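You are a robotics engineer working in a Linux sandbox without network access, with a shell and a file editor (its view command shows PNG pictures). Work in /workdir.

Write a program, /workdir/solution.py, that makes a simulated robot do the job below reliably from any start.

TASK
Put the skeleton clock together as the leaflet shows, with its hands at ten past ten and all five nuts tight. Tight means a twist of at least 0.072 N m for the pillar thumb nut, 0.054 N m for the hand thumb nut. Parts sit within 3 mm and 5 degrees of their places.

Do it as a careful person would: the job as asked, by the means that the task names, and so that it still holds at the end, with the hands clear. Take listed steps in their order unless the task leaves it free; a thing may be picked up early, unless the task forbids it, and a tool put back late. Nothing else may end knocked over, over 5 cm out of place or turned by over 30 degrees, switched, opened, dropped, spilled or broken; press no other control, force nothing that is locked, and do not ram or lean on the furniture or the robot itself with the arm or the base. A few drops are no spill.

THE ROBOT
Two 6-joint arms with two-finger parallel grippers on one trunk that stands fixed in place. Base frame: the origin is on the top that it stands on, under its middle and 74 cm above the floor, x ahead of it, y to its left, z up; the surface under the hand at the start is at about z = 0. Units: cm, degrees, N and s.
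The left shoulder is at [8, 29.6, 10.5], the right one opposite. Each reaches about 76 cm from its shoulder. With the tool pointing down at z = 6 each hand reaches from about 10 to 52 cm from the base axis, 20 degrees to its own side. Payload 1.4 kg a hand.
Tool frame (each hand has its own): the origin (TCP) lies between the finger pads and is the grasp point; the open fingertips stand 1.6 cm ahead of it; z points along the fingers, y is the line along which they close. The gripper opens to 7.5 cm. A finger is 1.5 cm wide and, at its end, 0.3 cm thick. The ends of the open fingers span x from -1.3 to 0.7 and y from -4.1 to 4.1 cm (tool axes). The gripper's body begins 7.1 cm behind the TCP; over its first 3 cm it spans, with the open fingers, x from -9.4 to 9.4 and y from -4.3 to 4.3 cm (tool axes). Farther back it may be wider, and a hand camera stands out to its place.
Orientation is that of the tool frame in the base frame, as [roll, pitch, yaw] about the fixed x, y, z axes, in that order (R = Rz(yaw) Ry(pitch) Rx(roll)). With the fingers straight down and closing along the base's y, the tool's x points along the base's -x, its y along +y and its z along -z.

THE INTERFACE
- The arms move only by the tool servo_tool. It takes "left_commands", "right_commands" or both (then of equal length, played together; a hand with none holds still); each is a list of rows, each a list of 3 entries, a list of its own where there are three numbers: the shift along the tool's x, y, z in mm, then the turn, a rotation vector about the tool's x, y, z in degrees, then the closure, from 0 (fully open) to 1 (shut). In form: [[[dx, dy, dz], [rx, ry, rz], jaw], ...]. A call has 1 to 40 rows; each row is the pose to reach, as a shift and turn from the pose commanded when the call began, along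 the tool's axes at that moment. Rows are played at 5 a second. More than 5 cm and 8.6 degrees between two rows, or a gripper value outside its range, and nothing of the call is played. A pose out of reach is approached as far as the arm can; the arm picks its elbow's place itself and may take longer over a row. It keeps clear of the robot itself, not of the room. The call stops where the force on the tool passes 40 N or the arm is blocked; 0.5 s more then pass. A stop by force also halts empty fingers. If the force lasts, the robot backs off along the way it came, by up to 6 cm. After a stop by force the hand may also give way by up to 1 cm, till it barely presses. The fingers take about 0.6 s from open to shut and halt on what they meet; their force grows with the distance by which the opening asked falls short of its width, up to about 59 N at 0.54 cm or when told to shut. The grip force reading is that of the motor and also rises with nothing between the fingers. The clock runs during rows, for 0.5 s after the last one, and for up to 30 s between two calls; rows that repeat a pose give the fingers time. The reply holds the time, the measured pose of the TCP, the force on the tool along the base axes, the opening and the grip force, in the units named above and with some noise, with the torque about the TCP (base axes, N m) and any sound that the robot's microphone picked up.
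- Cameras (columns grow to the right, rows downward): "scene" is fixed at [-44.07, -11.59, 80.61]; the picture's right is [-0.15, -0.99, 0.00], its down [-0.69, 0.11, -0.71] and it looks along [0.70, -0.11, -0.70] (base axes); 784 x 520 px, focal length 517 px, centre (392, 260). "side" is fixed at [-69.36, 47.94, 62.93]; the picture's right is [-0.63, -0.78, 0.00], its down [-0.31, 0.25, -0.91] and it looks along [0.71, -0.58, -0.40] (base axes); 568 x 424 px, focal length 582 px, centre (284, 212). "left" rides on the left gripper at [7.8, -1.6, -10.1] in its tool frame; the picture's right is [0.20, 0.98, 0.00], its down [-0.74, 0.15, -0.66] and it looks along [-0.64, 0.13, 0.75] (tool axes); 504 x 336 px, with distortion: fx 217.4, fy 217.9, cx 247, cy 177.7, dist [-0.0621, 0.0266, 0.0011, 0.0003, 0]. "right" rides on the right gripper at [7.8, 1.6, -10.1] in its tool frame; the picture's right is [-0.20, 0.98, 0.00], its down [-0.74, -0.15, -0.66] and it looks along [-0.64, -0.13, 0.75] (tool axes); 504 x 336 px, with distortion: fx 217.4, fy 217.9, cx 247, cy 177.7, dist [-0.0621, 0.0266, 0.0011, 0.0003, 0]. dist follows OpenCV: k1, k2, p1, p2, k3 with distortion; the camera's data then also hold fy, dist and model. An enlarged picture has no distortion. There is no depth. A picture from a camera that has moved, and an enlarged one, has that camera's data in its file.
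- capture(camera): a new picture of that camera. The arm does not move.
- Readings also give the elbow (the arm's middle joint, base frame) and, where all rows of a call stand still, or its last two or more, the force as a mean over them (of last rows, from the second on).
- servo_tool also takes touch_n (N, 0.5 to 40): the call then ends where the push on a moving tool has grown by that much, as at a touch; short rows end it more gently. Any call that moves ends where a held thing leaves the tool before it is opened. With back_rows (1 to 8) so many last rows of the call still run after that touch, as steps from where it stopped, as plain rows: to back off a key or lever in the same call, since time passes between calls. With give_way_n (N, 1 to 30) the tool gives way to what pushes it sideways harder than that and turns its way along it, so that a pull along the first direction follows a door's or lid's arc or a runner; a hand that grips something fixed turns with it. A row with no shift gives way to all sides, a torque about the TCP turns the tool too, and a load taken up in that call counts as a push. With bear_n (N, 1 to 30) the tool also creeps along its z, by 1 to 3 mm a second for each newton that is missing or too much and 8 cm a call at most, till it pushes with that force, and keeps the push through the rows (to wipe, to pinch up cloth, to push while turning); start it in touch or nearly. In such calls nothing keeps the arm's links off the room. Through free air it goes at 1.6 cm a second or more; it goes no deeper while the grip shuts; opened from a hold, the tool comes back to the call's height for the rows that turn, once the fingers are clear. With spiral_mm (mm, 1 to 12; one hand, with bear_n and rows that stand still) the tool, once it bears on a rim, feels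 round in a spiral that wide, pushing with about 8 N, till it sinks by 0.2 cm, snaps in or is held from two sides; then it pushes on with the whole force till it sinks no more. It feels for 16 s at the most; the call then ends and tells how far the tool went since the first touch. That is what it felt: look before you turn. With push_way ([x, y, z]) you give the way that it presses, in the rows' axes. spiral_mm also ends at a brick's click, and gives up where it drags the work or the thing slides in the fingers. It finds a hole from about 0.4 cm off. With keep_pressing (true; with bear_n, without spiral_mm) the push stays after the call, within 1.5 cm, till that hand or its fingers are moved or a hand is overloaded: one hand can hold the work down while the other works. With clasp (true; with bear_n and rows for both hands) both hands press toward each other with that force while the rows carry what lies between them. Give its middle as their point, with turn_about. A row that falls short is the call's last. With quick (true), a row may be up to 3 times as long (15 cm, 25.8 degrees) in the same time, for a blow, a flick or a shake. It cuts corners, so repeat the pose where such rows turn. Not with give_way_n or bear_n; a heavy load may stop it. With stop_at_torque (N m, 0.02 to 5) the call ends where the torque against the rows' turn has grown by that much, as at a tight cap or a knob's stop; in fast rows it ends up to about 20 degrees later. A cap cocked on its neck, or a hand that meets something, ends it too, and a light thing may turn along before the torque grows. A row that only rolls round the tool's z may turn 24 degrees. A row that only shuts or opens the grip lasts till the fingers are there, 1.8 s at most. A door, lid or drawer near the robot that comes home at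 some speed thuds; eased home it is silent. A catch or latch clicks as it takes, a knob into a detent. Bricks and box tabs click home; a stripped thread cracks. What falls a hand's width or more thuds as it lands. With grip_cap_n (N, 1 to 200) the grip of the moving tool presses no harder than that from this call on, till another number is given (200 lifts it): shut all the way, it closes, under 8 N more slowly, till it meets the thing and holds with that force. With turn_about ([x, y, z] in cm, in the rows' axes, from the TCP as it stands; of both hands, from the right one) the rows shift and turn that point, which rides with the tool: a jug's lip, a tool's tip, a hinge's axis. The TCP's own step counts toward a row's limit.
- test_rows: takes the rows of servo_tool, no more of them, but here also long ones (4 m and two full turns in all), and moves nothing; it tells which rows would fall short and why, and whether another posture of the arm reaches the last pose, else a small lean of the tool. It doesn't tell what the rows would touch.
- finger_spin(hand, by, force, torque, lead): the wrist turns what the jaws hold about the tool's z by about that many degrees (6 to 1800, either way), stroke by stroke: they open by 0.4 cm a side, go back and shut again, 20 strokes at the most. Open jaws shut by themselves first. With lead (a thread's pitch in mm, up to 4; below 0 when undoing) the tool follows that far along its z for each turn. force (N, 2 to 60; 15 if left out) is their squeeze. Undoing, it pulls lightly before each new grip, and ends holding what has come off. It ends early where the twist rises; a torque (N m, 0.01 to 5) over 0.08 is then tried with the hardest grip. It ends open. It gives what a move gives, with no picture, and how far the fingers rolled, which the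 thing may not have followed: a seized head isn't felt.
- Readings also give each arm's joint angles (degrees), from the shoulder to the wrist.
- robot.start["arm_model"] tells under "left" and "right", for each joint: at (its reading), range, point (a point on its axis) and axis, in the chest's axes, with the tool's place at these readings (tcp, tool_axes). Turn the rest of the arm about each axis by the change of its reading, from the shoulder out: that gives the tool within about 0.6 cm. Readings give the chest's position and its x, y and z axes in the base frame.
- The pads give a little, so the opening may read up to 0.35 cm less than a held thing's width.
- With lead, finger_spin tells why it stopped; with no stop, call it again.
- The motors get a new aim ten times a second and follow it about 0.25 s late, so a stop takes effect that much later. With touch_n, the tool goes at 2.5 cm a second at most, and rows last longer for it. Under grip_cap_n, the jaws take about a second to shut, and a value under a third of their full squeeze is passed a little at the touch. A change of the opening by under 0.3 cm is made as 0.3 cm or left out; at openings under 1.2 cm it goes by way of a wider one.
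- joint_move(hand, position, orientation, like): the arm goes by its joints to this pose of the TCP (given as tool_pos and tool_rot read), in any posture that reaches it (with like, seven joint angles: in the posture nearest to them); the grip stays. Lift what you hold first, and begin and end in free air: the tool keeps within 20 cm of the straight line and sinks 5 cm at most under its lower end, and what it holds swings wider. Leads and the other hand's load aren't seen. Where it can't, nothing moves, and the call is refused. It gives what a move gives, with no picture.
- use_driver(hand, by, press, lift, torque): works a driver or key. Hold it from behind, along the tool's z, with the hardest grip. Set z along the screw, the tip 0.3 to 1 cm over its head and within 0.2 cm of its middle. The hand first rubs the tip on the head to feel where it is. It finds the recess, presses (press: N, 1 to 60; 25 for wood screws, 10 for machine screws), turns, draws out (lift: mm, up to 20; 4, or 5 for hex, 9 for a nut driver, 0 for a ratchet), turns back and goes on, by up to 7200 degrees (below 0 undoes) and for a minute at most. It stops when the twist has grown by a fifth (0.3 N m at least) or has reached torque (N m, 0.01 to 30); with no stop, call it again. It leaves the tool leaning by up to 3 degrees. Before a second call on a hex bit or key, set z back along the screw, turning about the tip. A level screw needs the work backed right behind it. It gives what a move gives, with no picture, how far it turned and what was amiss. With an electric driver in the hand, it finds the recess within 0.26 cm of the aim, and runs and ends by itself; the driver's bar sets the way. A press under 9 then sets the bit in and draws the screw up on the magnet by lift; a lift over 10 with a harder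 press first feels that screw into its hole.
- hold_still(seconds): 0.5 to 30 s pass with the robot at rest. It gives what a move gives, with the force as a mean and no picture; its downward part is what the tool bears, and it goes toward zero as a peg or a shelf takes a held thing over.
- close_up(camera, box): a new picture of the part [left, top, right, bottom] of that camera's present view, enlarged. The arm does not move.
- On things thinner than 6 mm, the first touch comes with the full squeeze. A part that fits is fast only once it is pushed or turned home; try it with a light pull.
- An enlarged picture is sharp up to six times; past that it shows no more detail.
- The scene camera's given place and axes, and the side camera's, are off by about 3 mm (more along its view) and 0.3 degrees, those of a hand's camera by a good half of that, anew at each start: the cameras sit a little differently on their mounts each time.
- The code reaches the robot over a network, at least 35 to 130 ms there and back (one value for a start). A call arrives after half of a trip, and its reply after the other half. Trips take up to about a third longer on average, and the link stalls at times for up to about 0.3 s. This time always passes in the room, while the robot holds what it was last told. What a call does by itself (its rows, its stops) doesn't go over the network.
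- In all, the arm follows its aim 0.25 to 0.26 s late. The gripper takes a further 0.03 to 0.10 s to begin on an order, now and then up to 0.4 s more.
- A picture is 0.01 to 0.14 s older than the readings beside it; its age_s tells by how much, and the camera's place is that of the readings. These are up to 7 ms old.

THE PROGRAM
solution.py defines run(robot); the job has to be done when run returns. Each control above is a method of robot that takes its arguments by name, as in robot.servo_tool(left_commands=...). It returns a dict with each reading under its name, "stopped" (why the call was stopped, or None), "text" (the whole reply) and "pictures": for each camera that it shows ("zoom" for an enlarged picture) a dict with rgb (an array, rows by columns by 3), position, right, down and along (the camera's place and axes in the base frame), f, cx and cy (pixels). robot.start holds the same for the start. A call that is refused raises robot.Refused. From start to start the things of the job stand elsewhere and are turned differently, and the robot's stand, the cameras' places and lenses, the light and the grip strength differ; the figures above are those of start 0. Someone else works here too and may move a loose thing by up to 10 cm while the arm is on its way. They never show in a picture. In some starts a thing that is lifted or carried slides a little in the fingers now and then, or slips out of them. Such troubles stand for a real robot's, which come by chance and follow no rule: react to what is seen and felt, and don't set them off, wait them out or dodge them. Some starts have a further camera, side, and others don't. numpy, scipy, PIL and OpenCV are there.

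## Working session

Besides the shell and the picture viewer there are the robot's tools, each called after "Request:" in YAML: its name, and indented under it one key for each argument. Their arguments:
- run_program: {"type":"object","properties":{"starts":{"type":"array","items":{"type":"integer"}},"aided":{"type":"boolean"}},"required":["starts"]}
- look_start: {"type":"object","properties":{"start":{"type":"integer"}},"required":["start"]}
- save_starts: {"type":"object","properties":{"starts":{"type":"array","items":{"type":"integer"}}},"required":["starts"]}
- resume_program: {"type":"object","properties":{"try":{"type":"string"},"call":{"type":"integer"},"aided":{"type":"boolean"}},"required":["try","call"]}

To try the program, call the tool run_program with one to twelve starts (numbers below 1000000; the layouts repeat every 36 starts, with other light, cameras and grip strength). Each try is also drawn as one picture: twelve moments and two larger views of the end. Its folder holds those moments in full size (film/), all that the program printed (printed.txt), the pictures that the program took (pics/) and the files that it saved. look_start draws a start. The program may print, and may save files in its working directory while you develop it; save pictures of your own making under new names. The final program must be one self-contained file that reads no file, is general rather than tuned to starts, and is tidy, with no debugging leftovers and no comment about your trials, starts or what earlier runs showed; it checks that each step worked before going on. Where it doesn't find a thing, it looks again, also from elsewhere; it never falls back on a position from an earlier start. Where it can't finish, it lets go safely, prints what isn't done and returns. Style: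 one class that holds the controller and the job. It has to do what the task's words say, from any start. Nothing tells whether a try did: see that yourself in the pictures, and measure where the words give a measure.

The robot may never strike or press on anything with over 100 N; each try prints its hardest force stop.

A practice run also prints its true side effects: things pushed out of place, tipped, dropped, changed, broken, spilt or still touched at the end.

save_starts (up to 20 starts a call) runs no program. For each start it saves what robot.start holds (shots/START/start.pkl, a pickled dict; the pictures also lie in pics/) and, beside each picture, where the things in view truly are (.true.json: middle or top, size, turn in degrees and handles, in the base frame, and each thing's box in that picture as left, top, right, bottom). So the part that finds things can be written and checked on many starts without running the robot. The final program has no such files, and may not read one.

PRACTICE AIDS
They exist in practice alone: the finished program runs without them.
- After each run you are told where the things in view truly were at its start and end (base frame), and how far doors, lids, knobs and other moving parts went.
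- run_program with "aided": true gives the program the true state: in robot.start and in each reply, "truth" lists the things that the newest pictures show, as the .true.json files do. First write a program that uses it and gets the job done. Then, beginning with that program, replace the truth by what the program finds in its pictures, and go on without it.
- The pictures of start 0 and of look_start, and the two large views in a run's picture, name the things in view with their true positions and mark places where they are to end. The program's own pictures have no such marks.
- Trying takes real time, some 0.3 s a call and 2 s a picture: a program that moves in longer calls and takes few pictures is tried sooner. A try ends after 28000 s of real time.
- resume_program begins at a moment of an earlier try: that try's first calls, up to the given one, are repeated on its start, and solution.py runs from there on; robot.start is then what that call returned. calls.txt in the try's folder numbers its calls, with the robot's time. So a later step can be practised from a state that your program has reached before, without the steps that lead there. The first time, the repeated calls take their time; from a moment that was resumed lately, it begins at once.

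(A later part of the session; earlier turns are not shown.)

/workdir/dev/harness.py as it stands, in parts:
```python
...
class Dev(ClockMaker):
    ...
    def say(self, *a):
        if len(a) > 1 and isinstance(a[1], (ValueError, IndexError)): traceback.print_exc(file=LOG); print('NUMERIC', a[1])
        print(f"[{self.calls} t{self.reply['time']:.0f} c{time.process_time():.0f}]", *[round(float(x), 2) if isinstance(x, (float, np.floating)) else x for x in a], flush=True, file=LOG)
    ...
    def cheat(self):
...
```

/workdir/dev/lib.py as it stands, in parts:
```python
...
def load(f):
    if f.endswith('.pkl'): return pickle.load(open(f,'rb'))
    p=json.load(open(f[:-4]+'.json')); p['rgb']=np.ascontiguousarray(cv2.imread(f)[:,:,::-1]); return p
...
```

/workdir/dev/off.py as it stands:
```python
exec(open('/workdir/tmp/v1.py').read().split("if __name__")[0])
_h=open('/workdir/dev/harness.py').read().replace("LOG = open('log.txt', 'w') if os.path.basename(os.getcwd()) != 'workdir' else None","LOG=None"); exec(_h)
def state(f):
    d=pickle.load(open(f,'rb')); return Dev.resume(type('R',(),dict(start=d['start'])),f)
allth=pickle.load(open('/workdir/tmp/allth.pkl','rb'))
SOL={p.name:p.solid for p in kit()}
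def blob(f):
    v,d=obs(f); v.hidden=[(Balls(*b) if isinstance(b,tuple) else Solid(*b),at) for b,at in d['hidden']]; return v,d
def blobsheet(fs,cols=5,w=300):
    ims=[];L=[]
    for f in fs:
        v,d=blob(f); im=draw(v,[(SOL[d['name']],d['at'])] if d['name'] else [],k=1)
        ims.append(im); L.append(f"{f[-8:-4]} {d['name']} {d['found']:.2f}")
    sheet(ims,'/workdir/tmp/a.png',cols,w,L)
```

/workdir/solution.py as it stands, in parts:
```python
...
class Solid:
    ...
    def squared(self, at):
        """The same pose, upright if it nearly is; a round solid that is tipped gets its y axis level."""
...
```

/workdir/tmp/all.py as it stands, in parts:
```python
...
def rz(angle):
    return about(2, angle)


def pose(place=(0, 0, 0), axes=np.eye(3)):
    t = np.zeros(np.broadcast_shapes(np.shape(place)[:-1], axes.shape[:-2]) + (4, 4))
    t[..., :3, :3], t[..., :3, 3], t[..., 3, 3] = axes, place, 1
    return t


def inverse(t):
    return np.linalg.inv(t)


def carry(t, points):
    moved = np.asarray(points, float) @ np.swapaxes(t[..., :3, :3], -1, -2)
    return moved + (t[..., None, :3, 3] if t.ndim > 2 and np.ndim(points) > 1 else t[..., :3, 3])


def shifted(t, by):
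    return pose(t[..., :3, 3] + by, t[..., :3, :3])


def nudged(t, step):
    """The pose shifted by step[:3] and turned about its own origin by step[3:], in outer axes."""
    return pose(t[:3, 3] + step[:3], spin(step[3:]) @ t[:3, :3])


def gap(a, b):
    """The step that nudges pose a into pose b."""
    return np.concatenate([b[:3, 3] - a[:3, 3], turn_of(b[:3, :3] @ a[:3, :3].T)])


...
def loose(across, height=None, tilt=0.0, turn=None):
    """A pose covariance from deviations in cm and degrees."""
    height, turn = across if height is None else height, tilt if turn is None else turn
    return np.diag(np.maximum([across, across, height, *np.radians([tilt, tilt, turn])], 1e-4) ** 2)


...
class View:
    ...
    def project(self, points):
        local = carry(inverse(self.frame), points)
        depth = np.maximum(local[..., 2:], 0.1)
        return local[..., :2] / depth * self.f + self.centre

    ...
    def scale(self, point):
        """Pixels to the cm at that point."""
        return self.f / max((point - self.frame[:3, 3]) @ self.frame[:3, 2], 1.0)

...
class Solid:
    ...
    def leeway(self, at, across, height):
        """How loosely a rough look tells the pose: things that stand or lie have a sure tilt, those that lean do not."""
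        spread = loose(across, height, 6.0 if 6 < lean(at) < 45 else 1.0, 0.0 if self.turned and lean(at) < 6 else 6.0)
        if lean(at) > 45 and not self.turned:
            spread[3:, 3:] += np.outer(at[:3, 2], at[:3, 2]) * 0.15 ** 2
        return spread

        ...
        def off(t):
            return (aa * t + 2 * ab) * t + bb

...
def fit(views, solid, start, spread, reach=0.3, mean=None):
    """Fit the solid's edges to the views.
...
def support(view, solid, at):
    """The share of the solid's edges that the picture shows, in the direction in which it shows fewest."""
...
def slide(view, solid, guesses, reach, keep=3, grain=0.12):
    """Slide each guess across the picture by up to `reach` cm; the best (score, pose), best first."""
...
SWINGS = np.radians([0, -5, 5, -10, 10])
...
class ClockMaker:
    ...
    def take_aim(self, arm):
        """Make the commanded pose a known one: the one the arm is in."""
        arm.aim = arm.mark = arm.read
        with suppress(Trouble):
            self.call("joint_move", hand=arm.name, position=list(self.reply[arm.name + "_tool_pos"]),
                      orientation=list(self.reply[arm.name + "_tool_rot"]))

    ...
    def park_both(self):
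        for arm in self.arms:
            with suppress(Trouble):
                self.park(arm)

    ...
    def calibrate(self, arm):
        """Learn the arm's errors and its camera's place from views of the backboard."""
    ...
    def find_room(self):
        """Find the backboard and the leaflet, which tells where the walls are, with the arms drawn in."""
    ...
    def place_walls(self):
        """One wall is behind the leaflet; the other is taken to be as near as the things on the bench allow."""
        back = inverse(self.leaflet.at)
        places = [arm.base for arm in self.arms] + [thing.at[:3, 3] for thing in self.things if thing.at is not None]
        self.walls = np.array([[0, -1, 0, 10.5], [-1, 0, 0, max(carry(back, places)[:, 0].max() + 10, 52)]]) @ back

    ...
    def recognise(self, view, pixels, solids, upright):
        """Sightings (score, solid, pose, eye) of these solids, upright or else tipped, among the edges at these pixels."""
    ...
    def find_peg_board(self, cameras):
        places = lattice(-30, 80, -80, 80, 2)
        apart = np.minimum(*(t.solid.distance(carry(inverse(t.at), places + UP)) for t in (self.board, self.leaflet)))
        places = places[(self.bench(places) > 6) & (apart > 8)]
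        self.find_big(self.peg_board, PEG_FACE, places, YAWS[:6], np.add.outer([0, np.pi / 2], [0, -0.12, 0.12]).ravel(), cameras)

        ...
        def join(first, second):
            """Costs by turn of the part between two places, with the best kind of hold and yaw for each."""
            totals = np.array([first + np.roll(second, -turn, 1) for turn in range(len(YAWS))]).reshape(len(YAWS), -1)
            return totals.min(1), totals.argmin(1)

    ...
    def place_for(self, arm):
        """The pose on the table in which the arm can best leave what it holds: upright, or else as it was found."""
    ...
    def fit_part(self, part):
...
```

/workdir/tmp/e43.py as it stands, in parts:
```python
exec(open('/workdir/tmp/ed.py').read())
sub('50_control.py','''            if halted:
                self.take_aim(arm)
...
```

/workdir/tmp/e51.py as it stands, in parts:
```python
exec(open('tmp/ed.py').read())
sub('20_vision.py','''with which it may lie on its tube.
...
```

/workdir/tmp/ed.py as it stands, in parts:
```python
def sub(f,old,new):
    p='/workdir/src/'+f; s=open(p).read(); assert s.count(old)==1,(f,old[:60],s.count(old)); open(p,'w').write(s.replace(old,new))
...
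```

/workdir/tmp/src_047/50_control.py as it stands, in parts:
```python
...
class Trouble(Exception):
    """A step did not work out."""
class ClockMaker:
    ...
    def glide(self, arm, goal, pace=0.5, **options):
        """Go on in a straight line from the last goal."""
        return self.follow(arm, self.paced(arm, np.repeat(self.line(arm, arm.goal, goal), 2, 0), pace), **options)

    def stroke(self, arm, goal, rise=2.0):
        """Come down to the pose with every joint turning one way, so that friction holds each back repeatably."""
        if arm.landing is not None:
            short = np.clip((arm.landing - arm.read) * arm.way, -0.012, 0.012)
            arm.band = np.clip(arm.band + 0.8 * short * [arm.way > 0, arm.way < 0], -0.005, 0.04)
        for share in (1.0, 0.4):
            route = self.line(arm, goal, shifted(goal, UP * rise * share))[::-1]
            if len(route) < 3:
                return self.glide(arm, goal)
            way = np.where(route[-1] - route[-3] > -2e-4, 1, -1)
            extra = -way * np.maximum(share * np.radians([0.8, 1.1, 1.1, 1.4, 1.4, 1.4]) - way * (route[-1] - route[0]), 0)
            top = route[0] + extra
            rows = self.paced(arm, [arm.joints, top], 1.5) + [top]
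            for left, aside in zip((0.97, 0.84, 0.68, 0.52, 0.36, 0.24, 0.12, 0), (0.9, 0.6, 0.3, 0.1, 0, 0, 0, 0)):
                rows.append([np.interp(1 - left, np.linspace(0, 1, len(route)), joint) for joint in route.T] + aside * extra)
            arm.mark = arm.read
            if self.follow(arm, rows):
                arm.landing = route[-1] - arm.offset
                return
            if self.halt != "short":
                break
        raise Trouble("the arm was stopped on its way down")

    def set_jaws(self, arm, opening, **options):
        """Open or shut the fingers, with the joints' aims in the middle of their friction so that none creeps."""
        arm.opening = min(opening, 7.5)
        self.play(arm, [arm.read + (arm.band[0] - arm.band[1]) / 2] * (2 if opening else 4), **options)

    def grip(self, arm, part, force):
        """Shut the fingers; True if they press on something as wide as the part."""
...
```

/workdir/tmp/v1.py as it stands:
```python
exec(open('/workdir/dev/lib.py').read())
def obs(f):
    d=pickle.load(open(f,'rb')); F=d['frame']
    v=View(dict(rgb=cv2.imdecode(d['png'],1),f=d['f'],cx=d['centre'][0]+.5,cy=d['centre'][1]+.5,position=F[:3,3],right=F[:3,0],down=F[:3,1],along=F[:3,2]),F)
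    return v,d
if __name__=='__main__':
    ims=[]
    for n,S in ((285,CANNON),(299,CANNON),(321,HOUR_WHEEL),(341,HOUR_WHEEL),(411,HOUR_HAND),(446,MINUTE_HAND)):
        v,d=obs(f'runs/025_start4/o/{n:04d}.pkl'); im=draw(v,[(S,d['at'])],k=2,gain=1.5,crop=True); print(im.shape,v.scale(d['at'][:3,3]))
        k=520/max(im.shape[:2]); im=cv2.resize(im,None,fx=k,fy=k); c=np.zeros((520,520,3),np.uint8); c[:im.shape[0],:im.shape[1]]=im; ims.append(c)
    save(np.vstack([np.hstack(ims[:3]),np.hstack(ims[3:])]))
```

```bash
cd /workdir; cat > tmp/r2.py <<'E'
exec(open('/workdir/dev/off.py').read())
import glob,time
c=state('runs/047_start112/state_425.pkl')
true=pickle.load(open('runs/047_start112/o/0727.pkl','rb'))['at']
S=SOL['escape wheel']
def err(at): return '(%.1f %.1f %.0f)'%(np.linalg.norm(gap(at,true)[:2]),gap(true,at)[2],np.degrees(np.arccos(np.clip(at[:3,2]@true[:3,2],-1,1))))
for n in ('0427','0569','0571'):
    v,d=obs(f'runs/047_start112/o/{n}.pkl'); v.hidden=[]
    at=d['at']; pivot=pose(carry(at,S.middle)); spread=S.leeway(at,.3,.3)
    print(n,err(at),v.scale(at[:3,3]))
    for grain in (0.1,0.06):
      turned=[pivot@pose(axes=rz(t))@inverse(pivot)@at for t in SWINGS]
      out=[]
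      for m,g in slide(v,S,turned,.9,8,grain=grain):
        f=fit([v],S,g,spread,.25,mean=at); out.append('%.2f%s>%s%.2f/%.2f'%(m,err(g),err(f[0]),f[2],support(v,S,f[0])))
      print('  ',grain,' '.join(out))
E
python3 tmp/r2.py 2>&1 | cut -c1-400
```

```text
0427 (0.3 0.1 3) 35.0252187454785
   0.1 0.29(0.2 0.1 2)>(0.3 -0.1 4)0.30/0.25 0.27(0.1 0.2 7)>(0.3 -0.1 5)0.29/0.25 0.27(0.3 0.1 3)>(0.3 0.1 3)0.34/0.29 0.17(0.6 -0.2 3)>(0.5 0.0 2)0.27/0.22 0.17(0.3 -0.1 8)>(0.2 0.0 2)0.37/0.38 0.16(0.7 -0.3 2)>(0.5 0.0 2)0.27/0.22 0.16(0.5 -0.1 13)>(0.3 0.0 10)0.24/0.18 0.15(0.7 -0.2 7)>(0.5 0.1 5)0.26/0.21
   0.06 0.29(0.2 0.1 2)>(0.3 -0.1 4)0.29/0.25 0.28(0.1 0.1 7)>(0.3 -0.1 5)0.29/0.25 0.28(0.3 0.1 3)>(0.2 0.1 0)0.48/0.44 0.19(0.4 0.2 2)>(0.5 -0.1 2)0.27/0.21 0.17(0.6 0.7 2)>(0.8 0.4 1)0.19/0.11 0.17(0.6 -0.3 3)>(0.5 -0.1 2)0.27/0.21 0.17(0.3 -0.0 8)>(0.2 0.0 2)0.37/0.38 0.16(0.5 0.8 7)>(0.8 0.3 1)0.20/0.10
0569 (0.3 -0.1 9) 41.89676126347157
   0.1 0.33(0.4 -0.1 2)>(0.3 -0.1 3)0.34/0.36 0.32(0.4 -0.1 5)>(0.3 -0.1 8)0.31/0.32 0.32(0.4 -0.1 9)>(0.3 -0.1 10)0.31/0.33 0.30(0.4 -0.1 14)>(0.3 -0.1 10)0.30/0.32 0.29(0.4 -0.1 19)>(0.3 -0.0 10)0.30/0.32 0.18(1.0 0.0 19)>(0.8 -0.2 10)0.26/0.20 0.17(0.8 0.0 5)>(0.6 0.1 1)0.26/0.26 0.17(1.0 0.0 9)>(0.7 0.3 7)0.18/0.19
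   0.06 0.28(0.3 -0.1 2)>(0.2 -0.0 1)0.45/0.46 0.26(0.4 -0.1 5)>(0.3 -0.0 9)0.32/0.33 0.26(0.3 -0.1 5)>(0.2 -0.0 5)0.32/0.29 0.25(0.3 -0.1 9)>(0.3 -0.1 9)0.32/0.32 0.24(0.3 -0.2 19)>(0.4 -0.4 15)0.20/0.24 0.22(0.4 -0.1 14)>(0.3 -0.0 10)0.31/0.33 0.21(0.6 0.1 19)>(0.3 0.2 18)0.17/0.18 0.17(0.7 -0.0 14)>(0.5 -0.1 9)0.29/0.19
0571 (0.3 -0.1 9) 56.901282466292656
   0.1 0.29(0.3 -0.2 2)>(0.2 -0.0 0)0.50/0.54 0.29(0.3 -0.1 5)>(0.3 -0.1 9)0.24/0.28 0.28(0.2 -0.1 9)>(0.3 -0.1 9)0.23/0.28 0.26(0.2 -0.0 14)>(0.5 -0.3 18)0.16/0.19 0.15(1.1 -0.4 14)>(0.9 -0.2 12)0.18/0.16 0.15(1.0 -0.5 5)>(0.8 0.1 5)0.16/0.17 0.14(0.7 -0.5 2)>(0.6 -0.3 2)0.18/0.22 0.14(0.3 -0.0 19)>(0.4 -0.3 18)0.16/0.18
   0.06 0.28(0.3 -0.1 5)>(0.3 -0.1 9)0.24/0.28 0.27(0.3 -0.2 2)>(0.2 -0.0 0)0.50/0.54 0.27(0.2 -0.1 9)>(0.3 -0.1 9)0.24/0.28 0.25(0.3 -0.1 14)>(0.4 -0.3 16)0.17/0.17 0.16(0.8 -0.3 9)>(0.6 -0.1 8)0.20/0.18 0.15(1.0 -0.3 14)>(0.9 -0.3 11)0.21/0.16 0.15(0.8 0.4 9)>(0.8 0.4 10)0.12/0.11 0.14(1.1 -0.6 5)>(0.8 0.0 5)0.16/0.18
```

```bash
cd /workdir; cat > tmp/r3.py <<'E'
exec(open('/workdir/dev/off.py').read())
import glob,time
c=state('runs/047_start112/state_425.pkl')
true=pickle.load(open('runs/047_start112/o/0727.pkl','rb'))['at']
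S=SOL['escape wheel']
def err(at): return '(%.1f %.0f)'%(np.linalg.norm(gap(at,true)[:2]),np.degrees(np.arccos(np.clip(at[:3,2]@true[:3,2],-1,1))))
def polish(view,solid,at,n=14):
    best,spread=(support(view,solid,at),at),solid.leeway(at,.3,.3)
    for _ in range(n):
        pivot=pose(carry(best[1],solid.middle))
        guess=nudged(pivot,c.random.normal(size=6)*[.1,.1,0,0,0,.08])@inverse(pivot)@best[1]
        seen=fit([view],solid,guess,spread,.15,mean=at)[0]
        best=max(best,(support(view,solid,seen),seen),key=lambda b:b[0])
    return best
for n in ('0427','0569','0571','0718','0720'):
    v,d=obs(f'runs/047_start112/o/{n}.pkl'); v.hidden=[]
    t=time.time(); r=[polish(v,S,d['at']) for _ in range(4)]
    print(n,'%.2f'%support(v,S,d['at']),['%.2f%s'%(s,err(a)) for s,a in r],'%.2fs'%((time.time()-t)/4))
good=[];bad=[]
for f in sorted(glob.glob('runs/047_start112/b/*.pkl')):
    if 280<int(f[-8:-4])<600:
        v,d=blob(f); px=v.project(d['points']); near=np.linalg.norm(d['points'].mean(0)[:2]-carry(true,S.middle)[:2])<2.5
        r=sorted(c.recognise(v,px,[S],False),key=lambda s:-s[0])[:1]
        for s in r:
            (good if near else bad).append('%.2f>%.2f'%(support(v,S,s[2]),polish(v,S,s[2])[0]))
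print(good);print(bad)
E
python3 tmp/r3.py 2>&1 | cut -c1-400
```

```text
0427 0.28 ['0.44(0.2 0)', '0.44(0.2 0)', '0.44(0.2 0)', '0.44(0.2 0)'] 0.24s
0569 0.34 ['0.34(0.3 9)', '0.36(0.3 3)', '0.34(0.3 9)', '0.34(0.3 9)'] 0.27s
0571 0.29 ['0.29(0.3 9)', '0.31(0.5 2)', '0.54(0.2 0)', '0.29(0.3 9)'] 0.42s
0718 0.47 ['0.47(0.2 0)', '0.47(0.2 0)', '0.47(0.2 0)', '0.47(0.2 0)'] 0.26s
0720 0.47 ['0.47(0.3 0)', '0.47(0.3 0)', '0.47(0.3 0)', '0.47(0.3 0)'] 0.39s
['0.35>0.35', '0.46>0.46', '0.41>0.42', '0.49>0.49', '0.35>0.44', '0.43>0.43', '0.43>0.43', '0.35>0.36', '0.44>0.49', '0.41>0.42', '0.40>0.41', '0.40>0.41', '0.39>0.40']
['0.25>0.27', '0.26>0.32', '0.23>0.28', '0.30>0.30', '0.26>0.26']
```

```bash
cd /workdir; cp -r src tmp/src_048; python3 dev/final.py; cat src/*.py > tmp/all.py; diff tmp/all.py solution.py | grep '^>' | cut -c1-170; diff tmp/all.py solution.py | grep '^<' | grep -v "self.say(\|self.note(\|self.blob(\|self.quad(" | cut -c1-150; grep -n "say(\|note(\|blob(\|quad(\|open(\|truth\|pickle" solution.py; grep -n "#" solution.py | grep -v "# ---" | cut -c1-170; python3 -m pyflakes solution.py 2>&1 | head; awk 'length>150' solution.py | wc -l; wc -l solution.py
```

```text
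unused hunt score
2133 lines; longest 148
> """Puts the skeleton clock together with two soft arms, steering by the hand cameras.
> 
> The things are known by their shapes, which are fitted to the edges in the pictures. The backboard serves to learn the
> arms' errors; each part is then found, taken, threaded onto its pin and checked, and each nut is run down till it is tight.
> """
> 
>         except Trouble:
>                 with suppress(Trouble):
<         except Trouble as trouble:
<     def note(self, *_):
<         pass
< 
<                 try:
<                 except Trouble as trouble:
868:GLARE = 0.06  # bright edges make a held part look this much nearer than it is
929:            if halted:  # a stop resets the commanded poses of both hands
1996:            gripped = self.grip(arm, nut, 30) and arm.width < nut.width - 0.065  # wider is the collar under the nut
python3.13: No module named pyflakes
0
2132 solution.py
```

```bash
cd /workdir; cat > tmp/r4.py <<'E'
import runpy,ast,builtins,symtable,numpy as np
g=runpy.run_path('/workdir/solution.py')
src=open('/workdir/solution.py').read()
def walk(t):
    for s in t.get_symbols():
        if s.is_global() and s.is_referenced() and s.get_name() not in g and not hasattr(builtins,s.get_name()): print('undefined',s.get_name(),t.get_name())
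    for c in t.get_children(): walk(c)
walk(symtable.symtable(src,'s','exec'))
tree=ast.parse(src); C=[n for n in tree.body if isinstance(n,ast.ClassDef) and n.name=='ClockMaker'][0]
used={n.attr for n in ast.walk(C) if isinstance(n,ast.Attribute) and isinstance(n.value,ast.Name) and n.value.id=='self' and isinstance(n.ctx,ast.Load)}
have={n.attr for n in ast.walk(C) if isinstance(n,ast.Attribute) and isinstance(n.ctx,ast.Store)}|{n.name for n in C.body if isinstance(n,ast.FunctionDef)}
print('missing attrs',used-have,'unused methods',{n.name for n in C.body if isinstance(n,ast.FunctionDef)}-used)
names={n.id for n in ast.walk(tree) if isinstance(n,ast.Name) and isinstance(n.ctx,ast.Load)}
print('unused globals',[k for k in g if not k.startswith('__') and k not in names])
N=g['HAND_NUT']; at=g['pose']((61,-7,1.2),g['rz'](.3)@g['ry'](np.radians(178.9)))
print(N.squared(at).round(2))
E
python3 tmp/r4.py
```

```text
undefined p top
undefined outline top
undefined x top
undefined y top
undefined x0 top
undefined x1 top
undefined y0 top
undefined y1 top
undefined a top
undefined radius top
undefined lo top
undefined hi top
undefined rest top
undefined i top
undefined z top
undefined j top
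missing attrs set() unused methods {'__init__', 'work'}
unused globals []
[[-0.96  0.3   0.   61.02]
 [-0.3  -0.96  0.   -6.99]
 [ 0.    0.    1.    0.2 ]
 [ 0.    0.    0.    1.  ]]
```

```bash
cd /workdir; grep -n "def hunt" -A22 solution.py | grep -n "score"; python3 - <<'E'
import pickle,numpy as np
allth=pickle.load(open('/workdir/tmp/allth.pkl','rb'))
for s in range(36):
    for t in allth[s]:
        m=np.array(t.get('middle',t.get('top')))
        d=min(np.hypot(m[0]-6,m[1]-y) for y in (29.6,-29.6))
        if d<11 and 'clock' in t['name']+'clock': print(s,t['name'],m,round(d,1))
E
ls -d runs/*_start60 runs/*_start24 runs/*_start96 2>/dev/null; grep "TROUBLE\|plan cannon\|TIPPED cannon" runs/042_start60/log.txt | cut -c1-170 | tail -12
```

```text
13:537-    scores = np.zeros((len(yaws), len(places)))
17:541-        for score, yaw in zip(scores, yaws):
19:543-            score += cv2.remap(foreign.astype(np.float32), pixels, None, cv2.INTER_NEAREST) @ signs
20:544-    best, found = scores.max(0), []
23:547-        found.append(pose(places[i], rz(yaws[scores[:, i].argmax()])))
runs/010_start24
runs/038_start24
runs/040_start24
runs/042_start60
[1269 t2238 c283] plan cannon pinion 0.86 left True [29.04 19.04  8.32] 12.0 [101.84  -7.1   45.72 -27.43  -3.56  17.04] [-11.42  -7.37  27.01 -24.16 -10.86 112.9 ]
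[1273 t2248 c283] TROUBLE the arm was stopped on its way down
[1456 t2253 c288] plan cannon pinion 0.86 left False [15. 18.  0.] 7.5 [110.5  -17.04  50.58 -27.95  -4.73  38.5 ] [-64.76  -4.56  42.46 -31.96   4.97 -40.75]
[1460 t2274 c288] TROUBLE the arm was stopped on its way down
[1538 t2279 c291] plan cannon pinion 0.86 left False [15. 18.  0.] 7.5 [ 62.84 -25.71  55.77 -26.93   6.9  -63.5 ] [-64.76  -4.56  42.46 -31.96   4.97 -40.75]
[1543 t2299 c292] TROUBLE the arm was stopped on its way down
[1728 t2304 c296] plan cannon pinion 0.86 left False [15. 18.  0.] 7.5 [119.61 -24.86  55.58 -27.21  -6.56  59.66] [-64.76  -4.56  42.46 -31.96   4.97 -40.75]
[1732 t2331 c296] TROUBLE the arm was stopped on its way down
[1919 t2335 c301] plan cannon pinion 0.86 left False [15. 24.  0.] 37.5 [ 98.21  22.8   30.2  -15.93  -3.61   4.75] [-63.09  18.49  38.15 -22.16  16.48 -22.55]
[1923 t2360 c302] TROUBLE the arm was stopped on its way down
[2026 t2363 c305] plan cannon pinion 0.86 left False [42. 18.  0.] 7.5 [ 84.24 -30.9   55.18 -28.86  -6.05 -54.8 ] [-21.15  34.47 -10.15 -30.99  -2.89 -24.46]
[2030 t2381 c306] TROUBLE the arm was stopped on its way downTraceback (most recent call last):
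  File "<stdin>", line 6, in <module>
  File "<stdin>", line 6, in <genexpr>
IndexError: too many indices for array: array is 0-dimensional, but 1 were indexed
```

```bash
cd /workdir; grep "^\[[0-9]* t[0-9]* c[0-9]*\] cannon pinion\|see cannon" runs/042_start60/log.txt | cut -c1-130 | sed -n '1p;2p;$p'; grep "^ !!" runs/042_start60/log.txt | grep -v test_rows | tail -8 | cut -c1-250; ls runs/042_start60/o | tail -12 | tr '\n' ' '; ls runs/042_start60 | grep state | sort -t_ -k2 -n | tail -4; python3 - <<'E'
import pickle,numpy as np
allth=pickle.load(open('/workdir/tmp/allth.pkl','rb'))
print(allth[24][7]); 
st=pickle.load(open('/workdir/shots/24/start.pkl','rb')); print(st['arm_model']['left']['point'][0], st['chest position'])
E
diff <(sed -n '/def rate_picks/,/def plan/p' tmp/src_042/70_plan.py) <(sed -n '/def rate_picks/,/def plan/p' src/70_plan.py) | head -5
```

```text
[463 t548 c205] cannon pinion (array([ 3.14, 44.11,  1.63]), 0, 0)
[1271 t2246 c283]   see cannon pinion [0.76 0.79] [-0.01 -0.03  0.23  0.46  0.26  0.01]
[2028 t2378 c306]   see cannon pinion [0.76 0.82] [ 0.19 -0.01 -0.28  0.68 -0.38 -0.05]
1271.jpg 1271.pkl 1458.jpg 1458.pkl 1541.jpg 1541.pkl 1730.jpg 1730.pkl 1921.jpg 1921.pkl 2028.jpg 2028.pkl state_985.pkl
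state_1097.pkl
state_1216.pkl
state_1269.pkl
{'name': 'cannon pinion', 'centre': [3.5, 43.1, 1.4], 'size': [1.3, 1.3, 2.7], 'yaw': 157.0, 'tilt': 0, 'foot_top_z': [0.0, 2.7], 'box': [350, 330, 363, 355]}
[6.0, 30.0, -4.09] [0.0, 0.01, 10.5]
```

```bash
cd /workdir; awk '/^\[1269 /{f=1} f' runs/042_start60/log.txt | grep -v "test_rows\|see board" | cut -c1-260 | head -24; awk '/^\[1269 /{f=1} f' runs/042_start60/log.txt | grep -c "test_rows"; sed -n '1272,1276p' runs/042_start60/calls.txt | cut -c1-200; sed -n 1,30p dev/harness.py | grep -n '!!' | cut -c1-250
```

```text
[1269 t2238 c281]   see seated [0.57 0.56] [-0.02 -0.05 -0.01  0.62 -0.02 -0.  ]
[1269 t2238 c281] RESULT minute wheel [-0.05  0.03 -0.01 -0.15 -0.61 -0.  ]
[1269 t2238 c281] KEEP 1269
[1269 t2238 c283] plan cannon pinion 0.86 left True [29.04 19.04  8.32] 12.0 [101.84  -7.1   45.72 -27.43  -3.56  17.04] [-11.42  -7.37  27.01 -24.16 -10.86 112.9 ]
[1271 t2246 c283]   see cannon pinion [0.76 0.79] [-0.01 -0.03  0.23  0.46  0.26  0.01]
   !! 1272 servo_tool None | time: 2247.6 left hand out of reach, approached as far as the arm can: row 6 (row 6: the arm would meet the robot's body; short by 0.4 cm and 2.0 degrees) left joints allow a turn about the tool's z of: [140.0, -110.0]
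[1273 t2248 c283] TROUBLE the arm was stopped on its way down
[1456 t2253 c288] plan cannon pinion 0.86 left False [15. 18.  0.] 7.5 [110.5  -17.04  50.58 -27.95  -4.73  38.5 ] [-64.76  -4.56  42.46 -31.96   4.97 -40.75]
[1458 t2272 c288]   see cannon pinion [0.74 0.76] [ 0.    0.15  0.01  0.54  0.35 -0.11]
   !! 1459 servo_tool None | time: 2273.7 left hand out of reach, approached as far as the arm can: row 6 (row 6: the arm would meet the robot's body; short by 0.3 cm and 2.0 degrees) left joints allow a turn about the tool's z of: [0.0, -60.0]
[1460 t2274 c288] TROUBLE the arm was stopped on its way down
[1538 t2279 c291] plan cannon pinion 0.86 left False [15. 18.  0.] 7.5 [ 62.84 -25.71  55.77 -26.93   6.9  -63.5 ] [-64.76  -4.56  42.46 -31.96   4.97 -40.75]
[1541 t2296 c292]   see cannon pinion [0.74 0.77] [-0.2  -0.27 -0.12  0.03 -0.04  0.35]
   !! 1542 servo_tool None | time: 2298.0 left hand out of reach, approached as far as the arm can: row 6 (row 6: the arm would meet the robot's body; short by 0.4 cm and 2.0 degrees) left joints allow a turn about the tool's z of: [20.0, 0.0]
[1543 t2299 c292] TROUBLE the arm was stopped on its way down
[1728 t2304 c296] plan cannon pinion 0.86 left False [15. 18.  0.] 7.5 [119.61 -24.86  55.58 -27.21  -6.56  59.66] [-64.76  -4.56  42.46 -31.96   4.97 -40.75]
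[1730 t2328 c296]   see cannon pinion [0.71 0.72] [ 0.08  0.32  0.06  0.54  0.46 -0.31]
   !! 1731 servo_tool None | time: 2329.8 left hand out of reach, approached as far as the arm can: row 6 (row 6: the arm would meet the robot's body; short by 0.5 cm and 2.0 degrees) left joints allow a turn about the tool's z of: [0.0, -30.0]
[1732 t2331 c296] TROUBLE the arm was stopped on its way down
[1919 t2335 c301] plan cannon pinion 0.86 left False [15. 24.  0.] 37.5 [ 98.21  22.8   30.2  -15.93  -3.61   4.75] [-63.09  18.49  38.15 -22.16  16.48 -22.55]
[1921 t2357 c302]   see cannon pinion [0.55 0.51] [-0.08 -0.17  0.25 -0.2   0.38  0.04]
   !! 1922 servo_tool None | time: 2358.8 left hand out of reach, approached as far as the arm can: row 7 (row 7: the arm would meet the robot's body; short by 0.3 cm and 1.0 degrees) left joints allow a turn about the tool's z of: [70.0, -70.0]
[1923 t2360 c302] TROUBLE the arm was stopped on its way down
[2026 t2363 c305] plan cannon pinion 0.86 left False [42. 18.  0.] 7.5 [ 84.24 -30.9   55.18 -28.86  -6.05 -54.8 ] [-21.15  34.47 -10.15 -30.99  -2.89 -24.46]
721
1272 2247.6 s servo_tool
1273 2248.4 s joint_move
1274 2249.4 s servo_tool
1275 2251.8 s servo_tool
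1276 2253.1 s servo_tool
19:        elif r['stopped'] or 'short' in r['text'] or control not in ('servo_tool', 'joint_move') or 'sound' in r['text'] or 'click' in r['text']: print('   !!', self.calls, control, r['stopped'], '|', ' '.join(l for l in r['text'].split('\n') if n
```

```bash
cd /workdir; python3 - <<'E'
import pickle,numpy as np
allth=pickle.load(open('/workdir/tmp/allth.pkl','rb'))
for s in range(36):
    for t in allth[s]:
        m=np.array(t['centre']); x,y=abs(m[0]-6),abs(abs(m[1])-30)
        d=min(np.hypot(max(x-4,0),max(y-10.2,0)),np.hypot(x,y)-5.3)
        if d<5.5 and not any(k in t['name'] for k in('backboard','leaflet','peg')): print(s,t['name'],m,round(d,1),end='; ')
E
grep -n "def cheat" -A14 dev/harness.py | cut -c1-200; cat > tmp/e52.py <<'E'
exec(open('tmp/ed.py').read())
sub('50_control.py','''            if self.halt != "short":
                break
        raise Trouble("the arm was stopped on its way down")
''','''            if self.halt != "short":
                raise Trouble("the arm was stopped on its way down")
        for pull in (0.0, 1.0, 1.0):
            arm.goal, arm.mark = arm.tool, arm.read
            self.glide(arm, shifted(goal, pull * gap(arm.tool, goal)[:3] * [0.5, 0.5, 0]), 0.3)
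            self.say("plain way down", self.halt, gap(arm.tool, goal)[:3])
            if np.linalg.norm(gap(arm.tool, goal)[:3] * [1, 1, 0.4]) < 0.4 and self.halt in ("", "short"):
                return
        raise Trouble("the robot keeps the hand from that place")
''')
E
python3 tmp/e52.py; cat dev/mk.sh
```

```text
0 large clock wheel [ -0.1 -15.2   1.8] 5.1; 1 copper clock wheel [16.2 28.7  1.9] 5.0; 3 escape wheel [ 7.8 15.3  2.2] 4.5; 3 minute wheel [13.9 21.3  0.7] 3.9; 10 large clock wheel [14.1 21.   1.8] 4.1; 10 copper clock wheel [ 15.1 -21.8   1.9] 5.1; 12 escape wheel [12.9 18.9  2.2] 3.0; 13 large clock wheel [13.6 16.9  1.8] 4.6; 17 large clock wheel [12.6 37.7  1.8] 2.6; 17 escape wheel [10.4 16.7  2.2] 3.1; 20 copper clock wheel [ 6.1 15.1  1.9] 4.7; 21 mainspring barrel [13.2 17.4  1.4] 4.0; 23 cannon pinion [14.  26.   1.4] 3.6; 24 mainspring barrel [15.3 30.4  1.9] 4.0; 24 cannon pinion [ 3.5 43.1  1.4] 2.9; 27 hour wheel [ 0.9 41.4  1.1] 1.6; 30 large clock wheel [15.1 21.7  1.8] 5.1; 31 cannon pinion [ 6.9 18.1  1.4] 1.7; 32 large clock wheel [ 14.2 -24.3   1.8] 4.2; 33 copper clock wheel [ 8.7 16.5  1.4] 3.3; 52:    def cheat(self):
53-        th = list(self.start['truth']); allth = pickle.load(open('/workdir/tmp/allth.pkl', 'rb'))
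54-        s = min(allth, key=lambda k: sum(np.linalg.norm(np.subtract(t['centre'], [u['centre'] for u in allth[k] if u['name'] == t['name']] or [[99] * 3]), axis=1).min() for t in th))
55-        th = list(allth[s]); self.leaflet.at = pickle.load(open('/workdir/tmp/leaf.pkl', 'rb'))[s]
56-        if LOG:
57-            for u in (60, 230, 400):
58-                for v in (110, 270):
59-                    for t in self.call('close_up', camera='scene', box=[u, v, u + 260, v + 172]).get('truth', []):
60-                        if 'nut' in t['name'] and not any(o['name'] == t['name'] and o['centre'] == t['centre'] for o in th): th.append(t)
61-        def tp(t, mid=(0, 0)):
62-            R = rz(np.radians(t['yaw'])); return pose(np.array([*t['centre'][:2], t['foot_top_z'][0]]) - R @ [*mid, 0], R)
63-        self.board.at = tp([t for t in th if t['name'] == 'clock backboard'][0])
64-        for p in self.parts:
65-            m = [t for t in th if t['name'] == NAMES.get(p.name, 'pillar thumb nut')]
66-            if m:
#!/bin/bash
cd /workdir; cat src/*.py dev/harness.py "$@" > solution.py; python3 -m py_compile solution.py
```

```bash
cd /workdir; cat > dev/p7.py <<'E'
class Near(Dev):
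    limit=520
    def put_on(self,arm,at):
        p=arm.held; self.say('PICKED',p.name); self.set_down(arm,self.place_for(arm)); p.seated=True
    def set_down(self,arm,at):
        p=arm.held; super().set_down(arm,at); p.seated=True
    def job(self):
        for arm in self.arms: self.take_aim(arm)
        self.find_room(); self.find_peg_board([n for n in ("scene","side") if n in self.lenses]); self.cheat()
        for arm in self.arms: self.park_both(); self.calibrate(arm)
        self.park_both(); self.place_walls()
        for p in self.parts:
            if p.at is None: continue
            m=carry(p.at,p.solid.middle); x,y=abs(m[0]-6),abs(abs(m[1])-30)
            if min(np.hypot(max(x-4,0),max(y-10.2,0)),np.hypot(x,y)-5.3)<3.2:
                p.sure=False; p.spread=loose(.6,.3,.5,0); c=self.calls
                try: self.fit_part(p); print(p.name,'fetched in',self.calls-c,'calls')
                except Trouble as t: print(p.name,'FAILED',t)
@guard
def run(robot):
    Near(robot).job()
E
dev/mk.sh dev/p7.py
```

```text
(no output)
```

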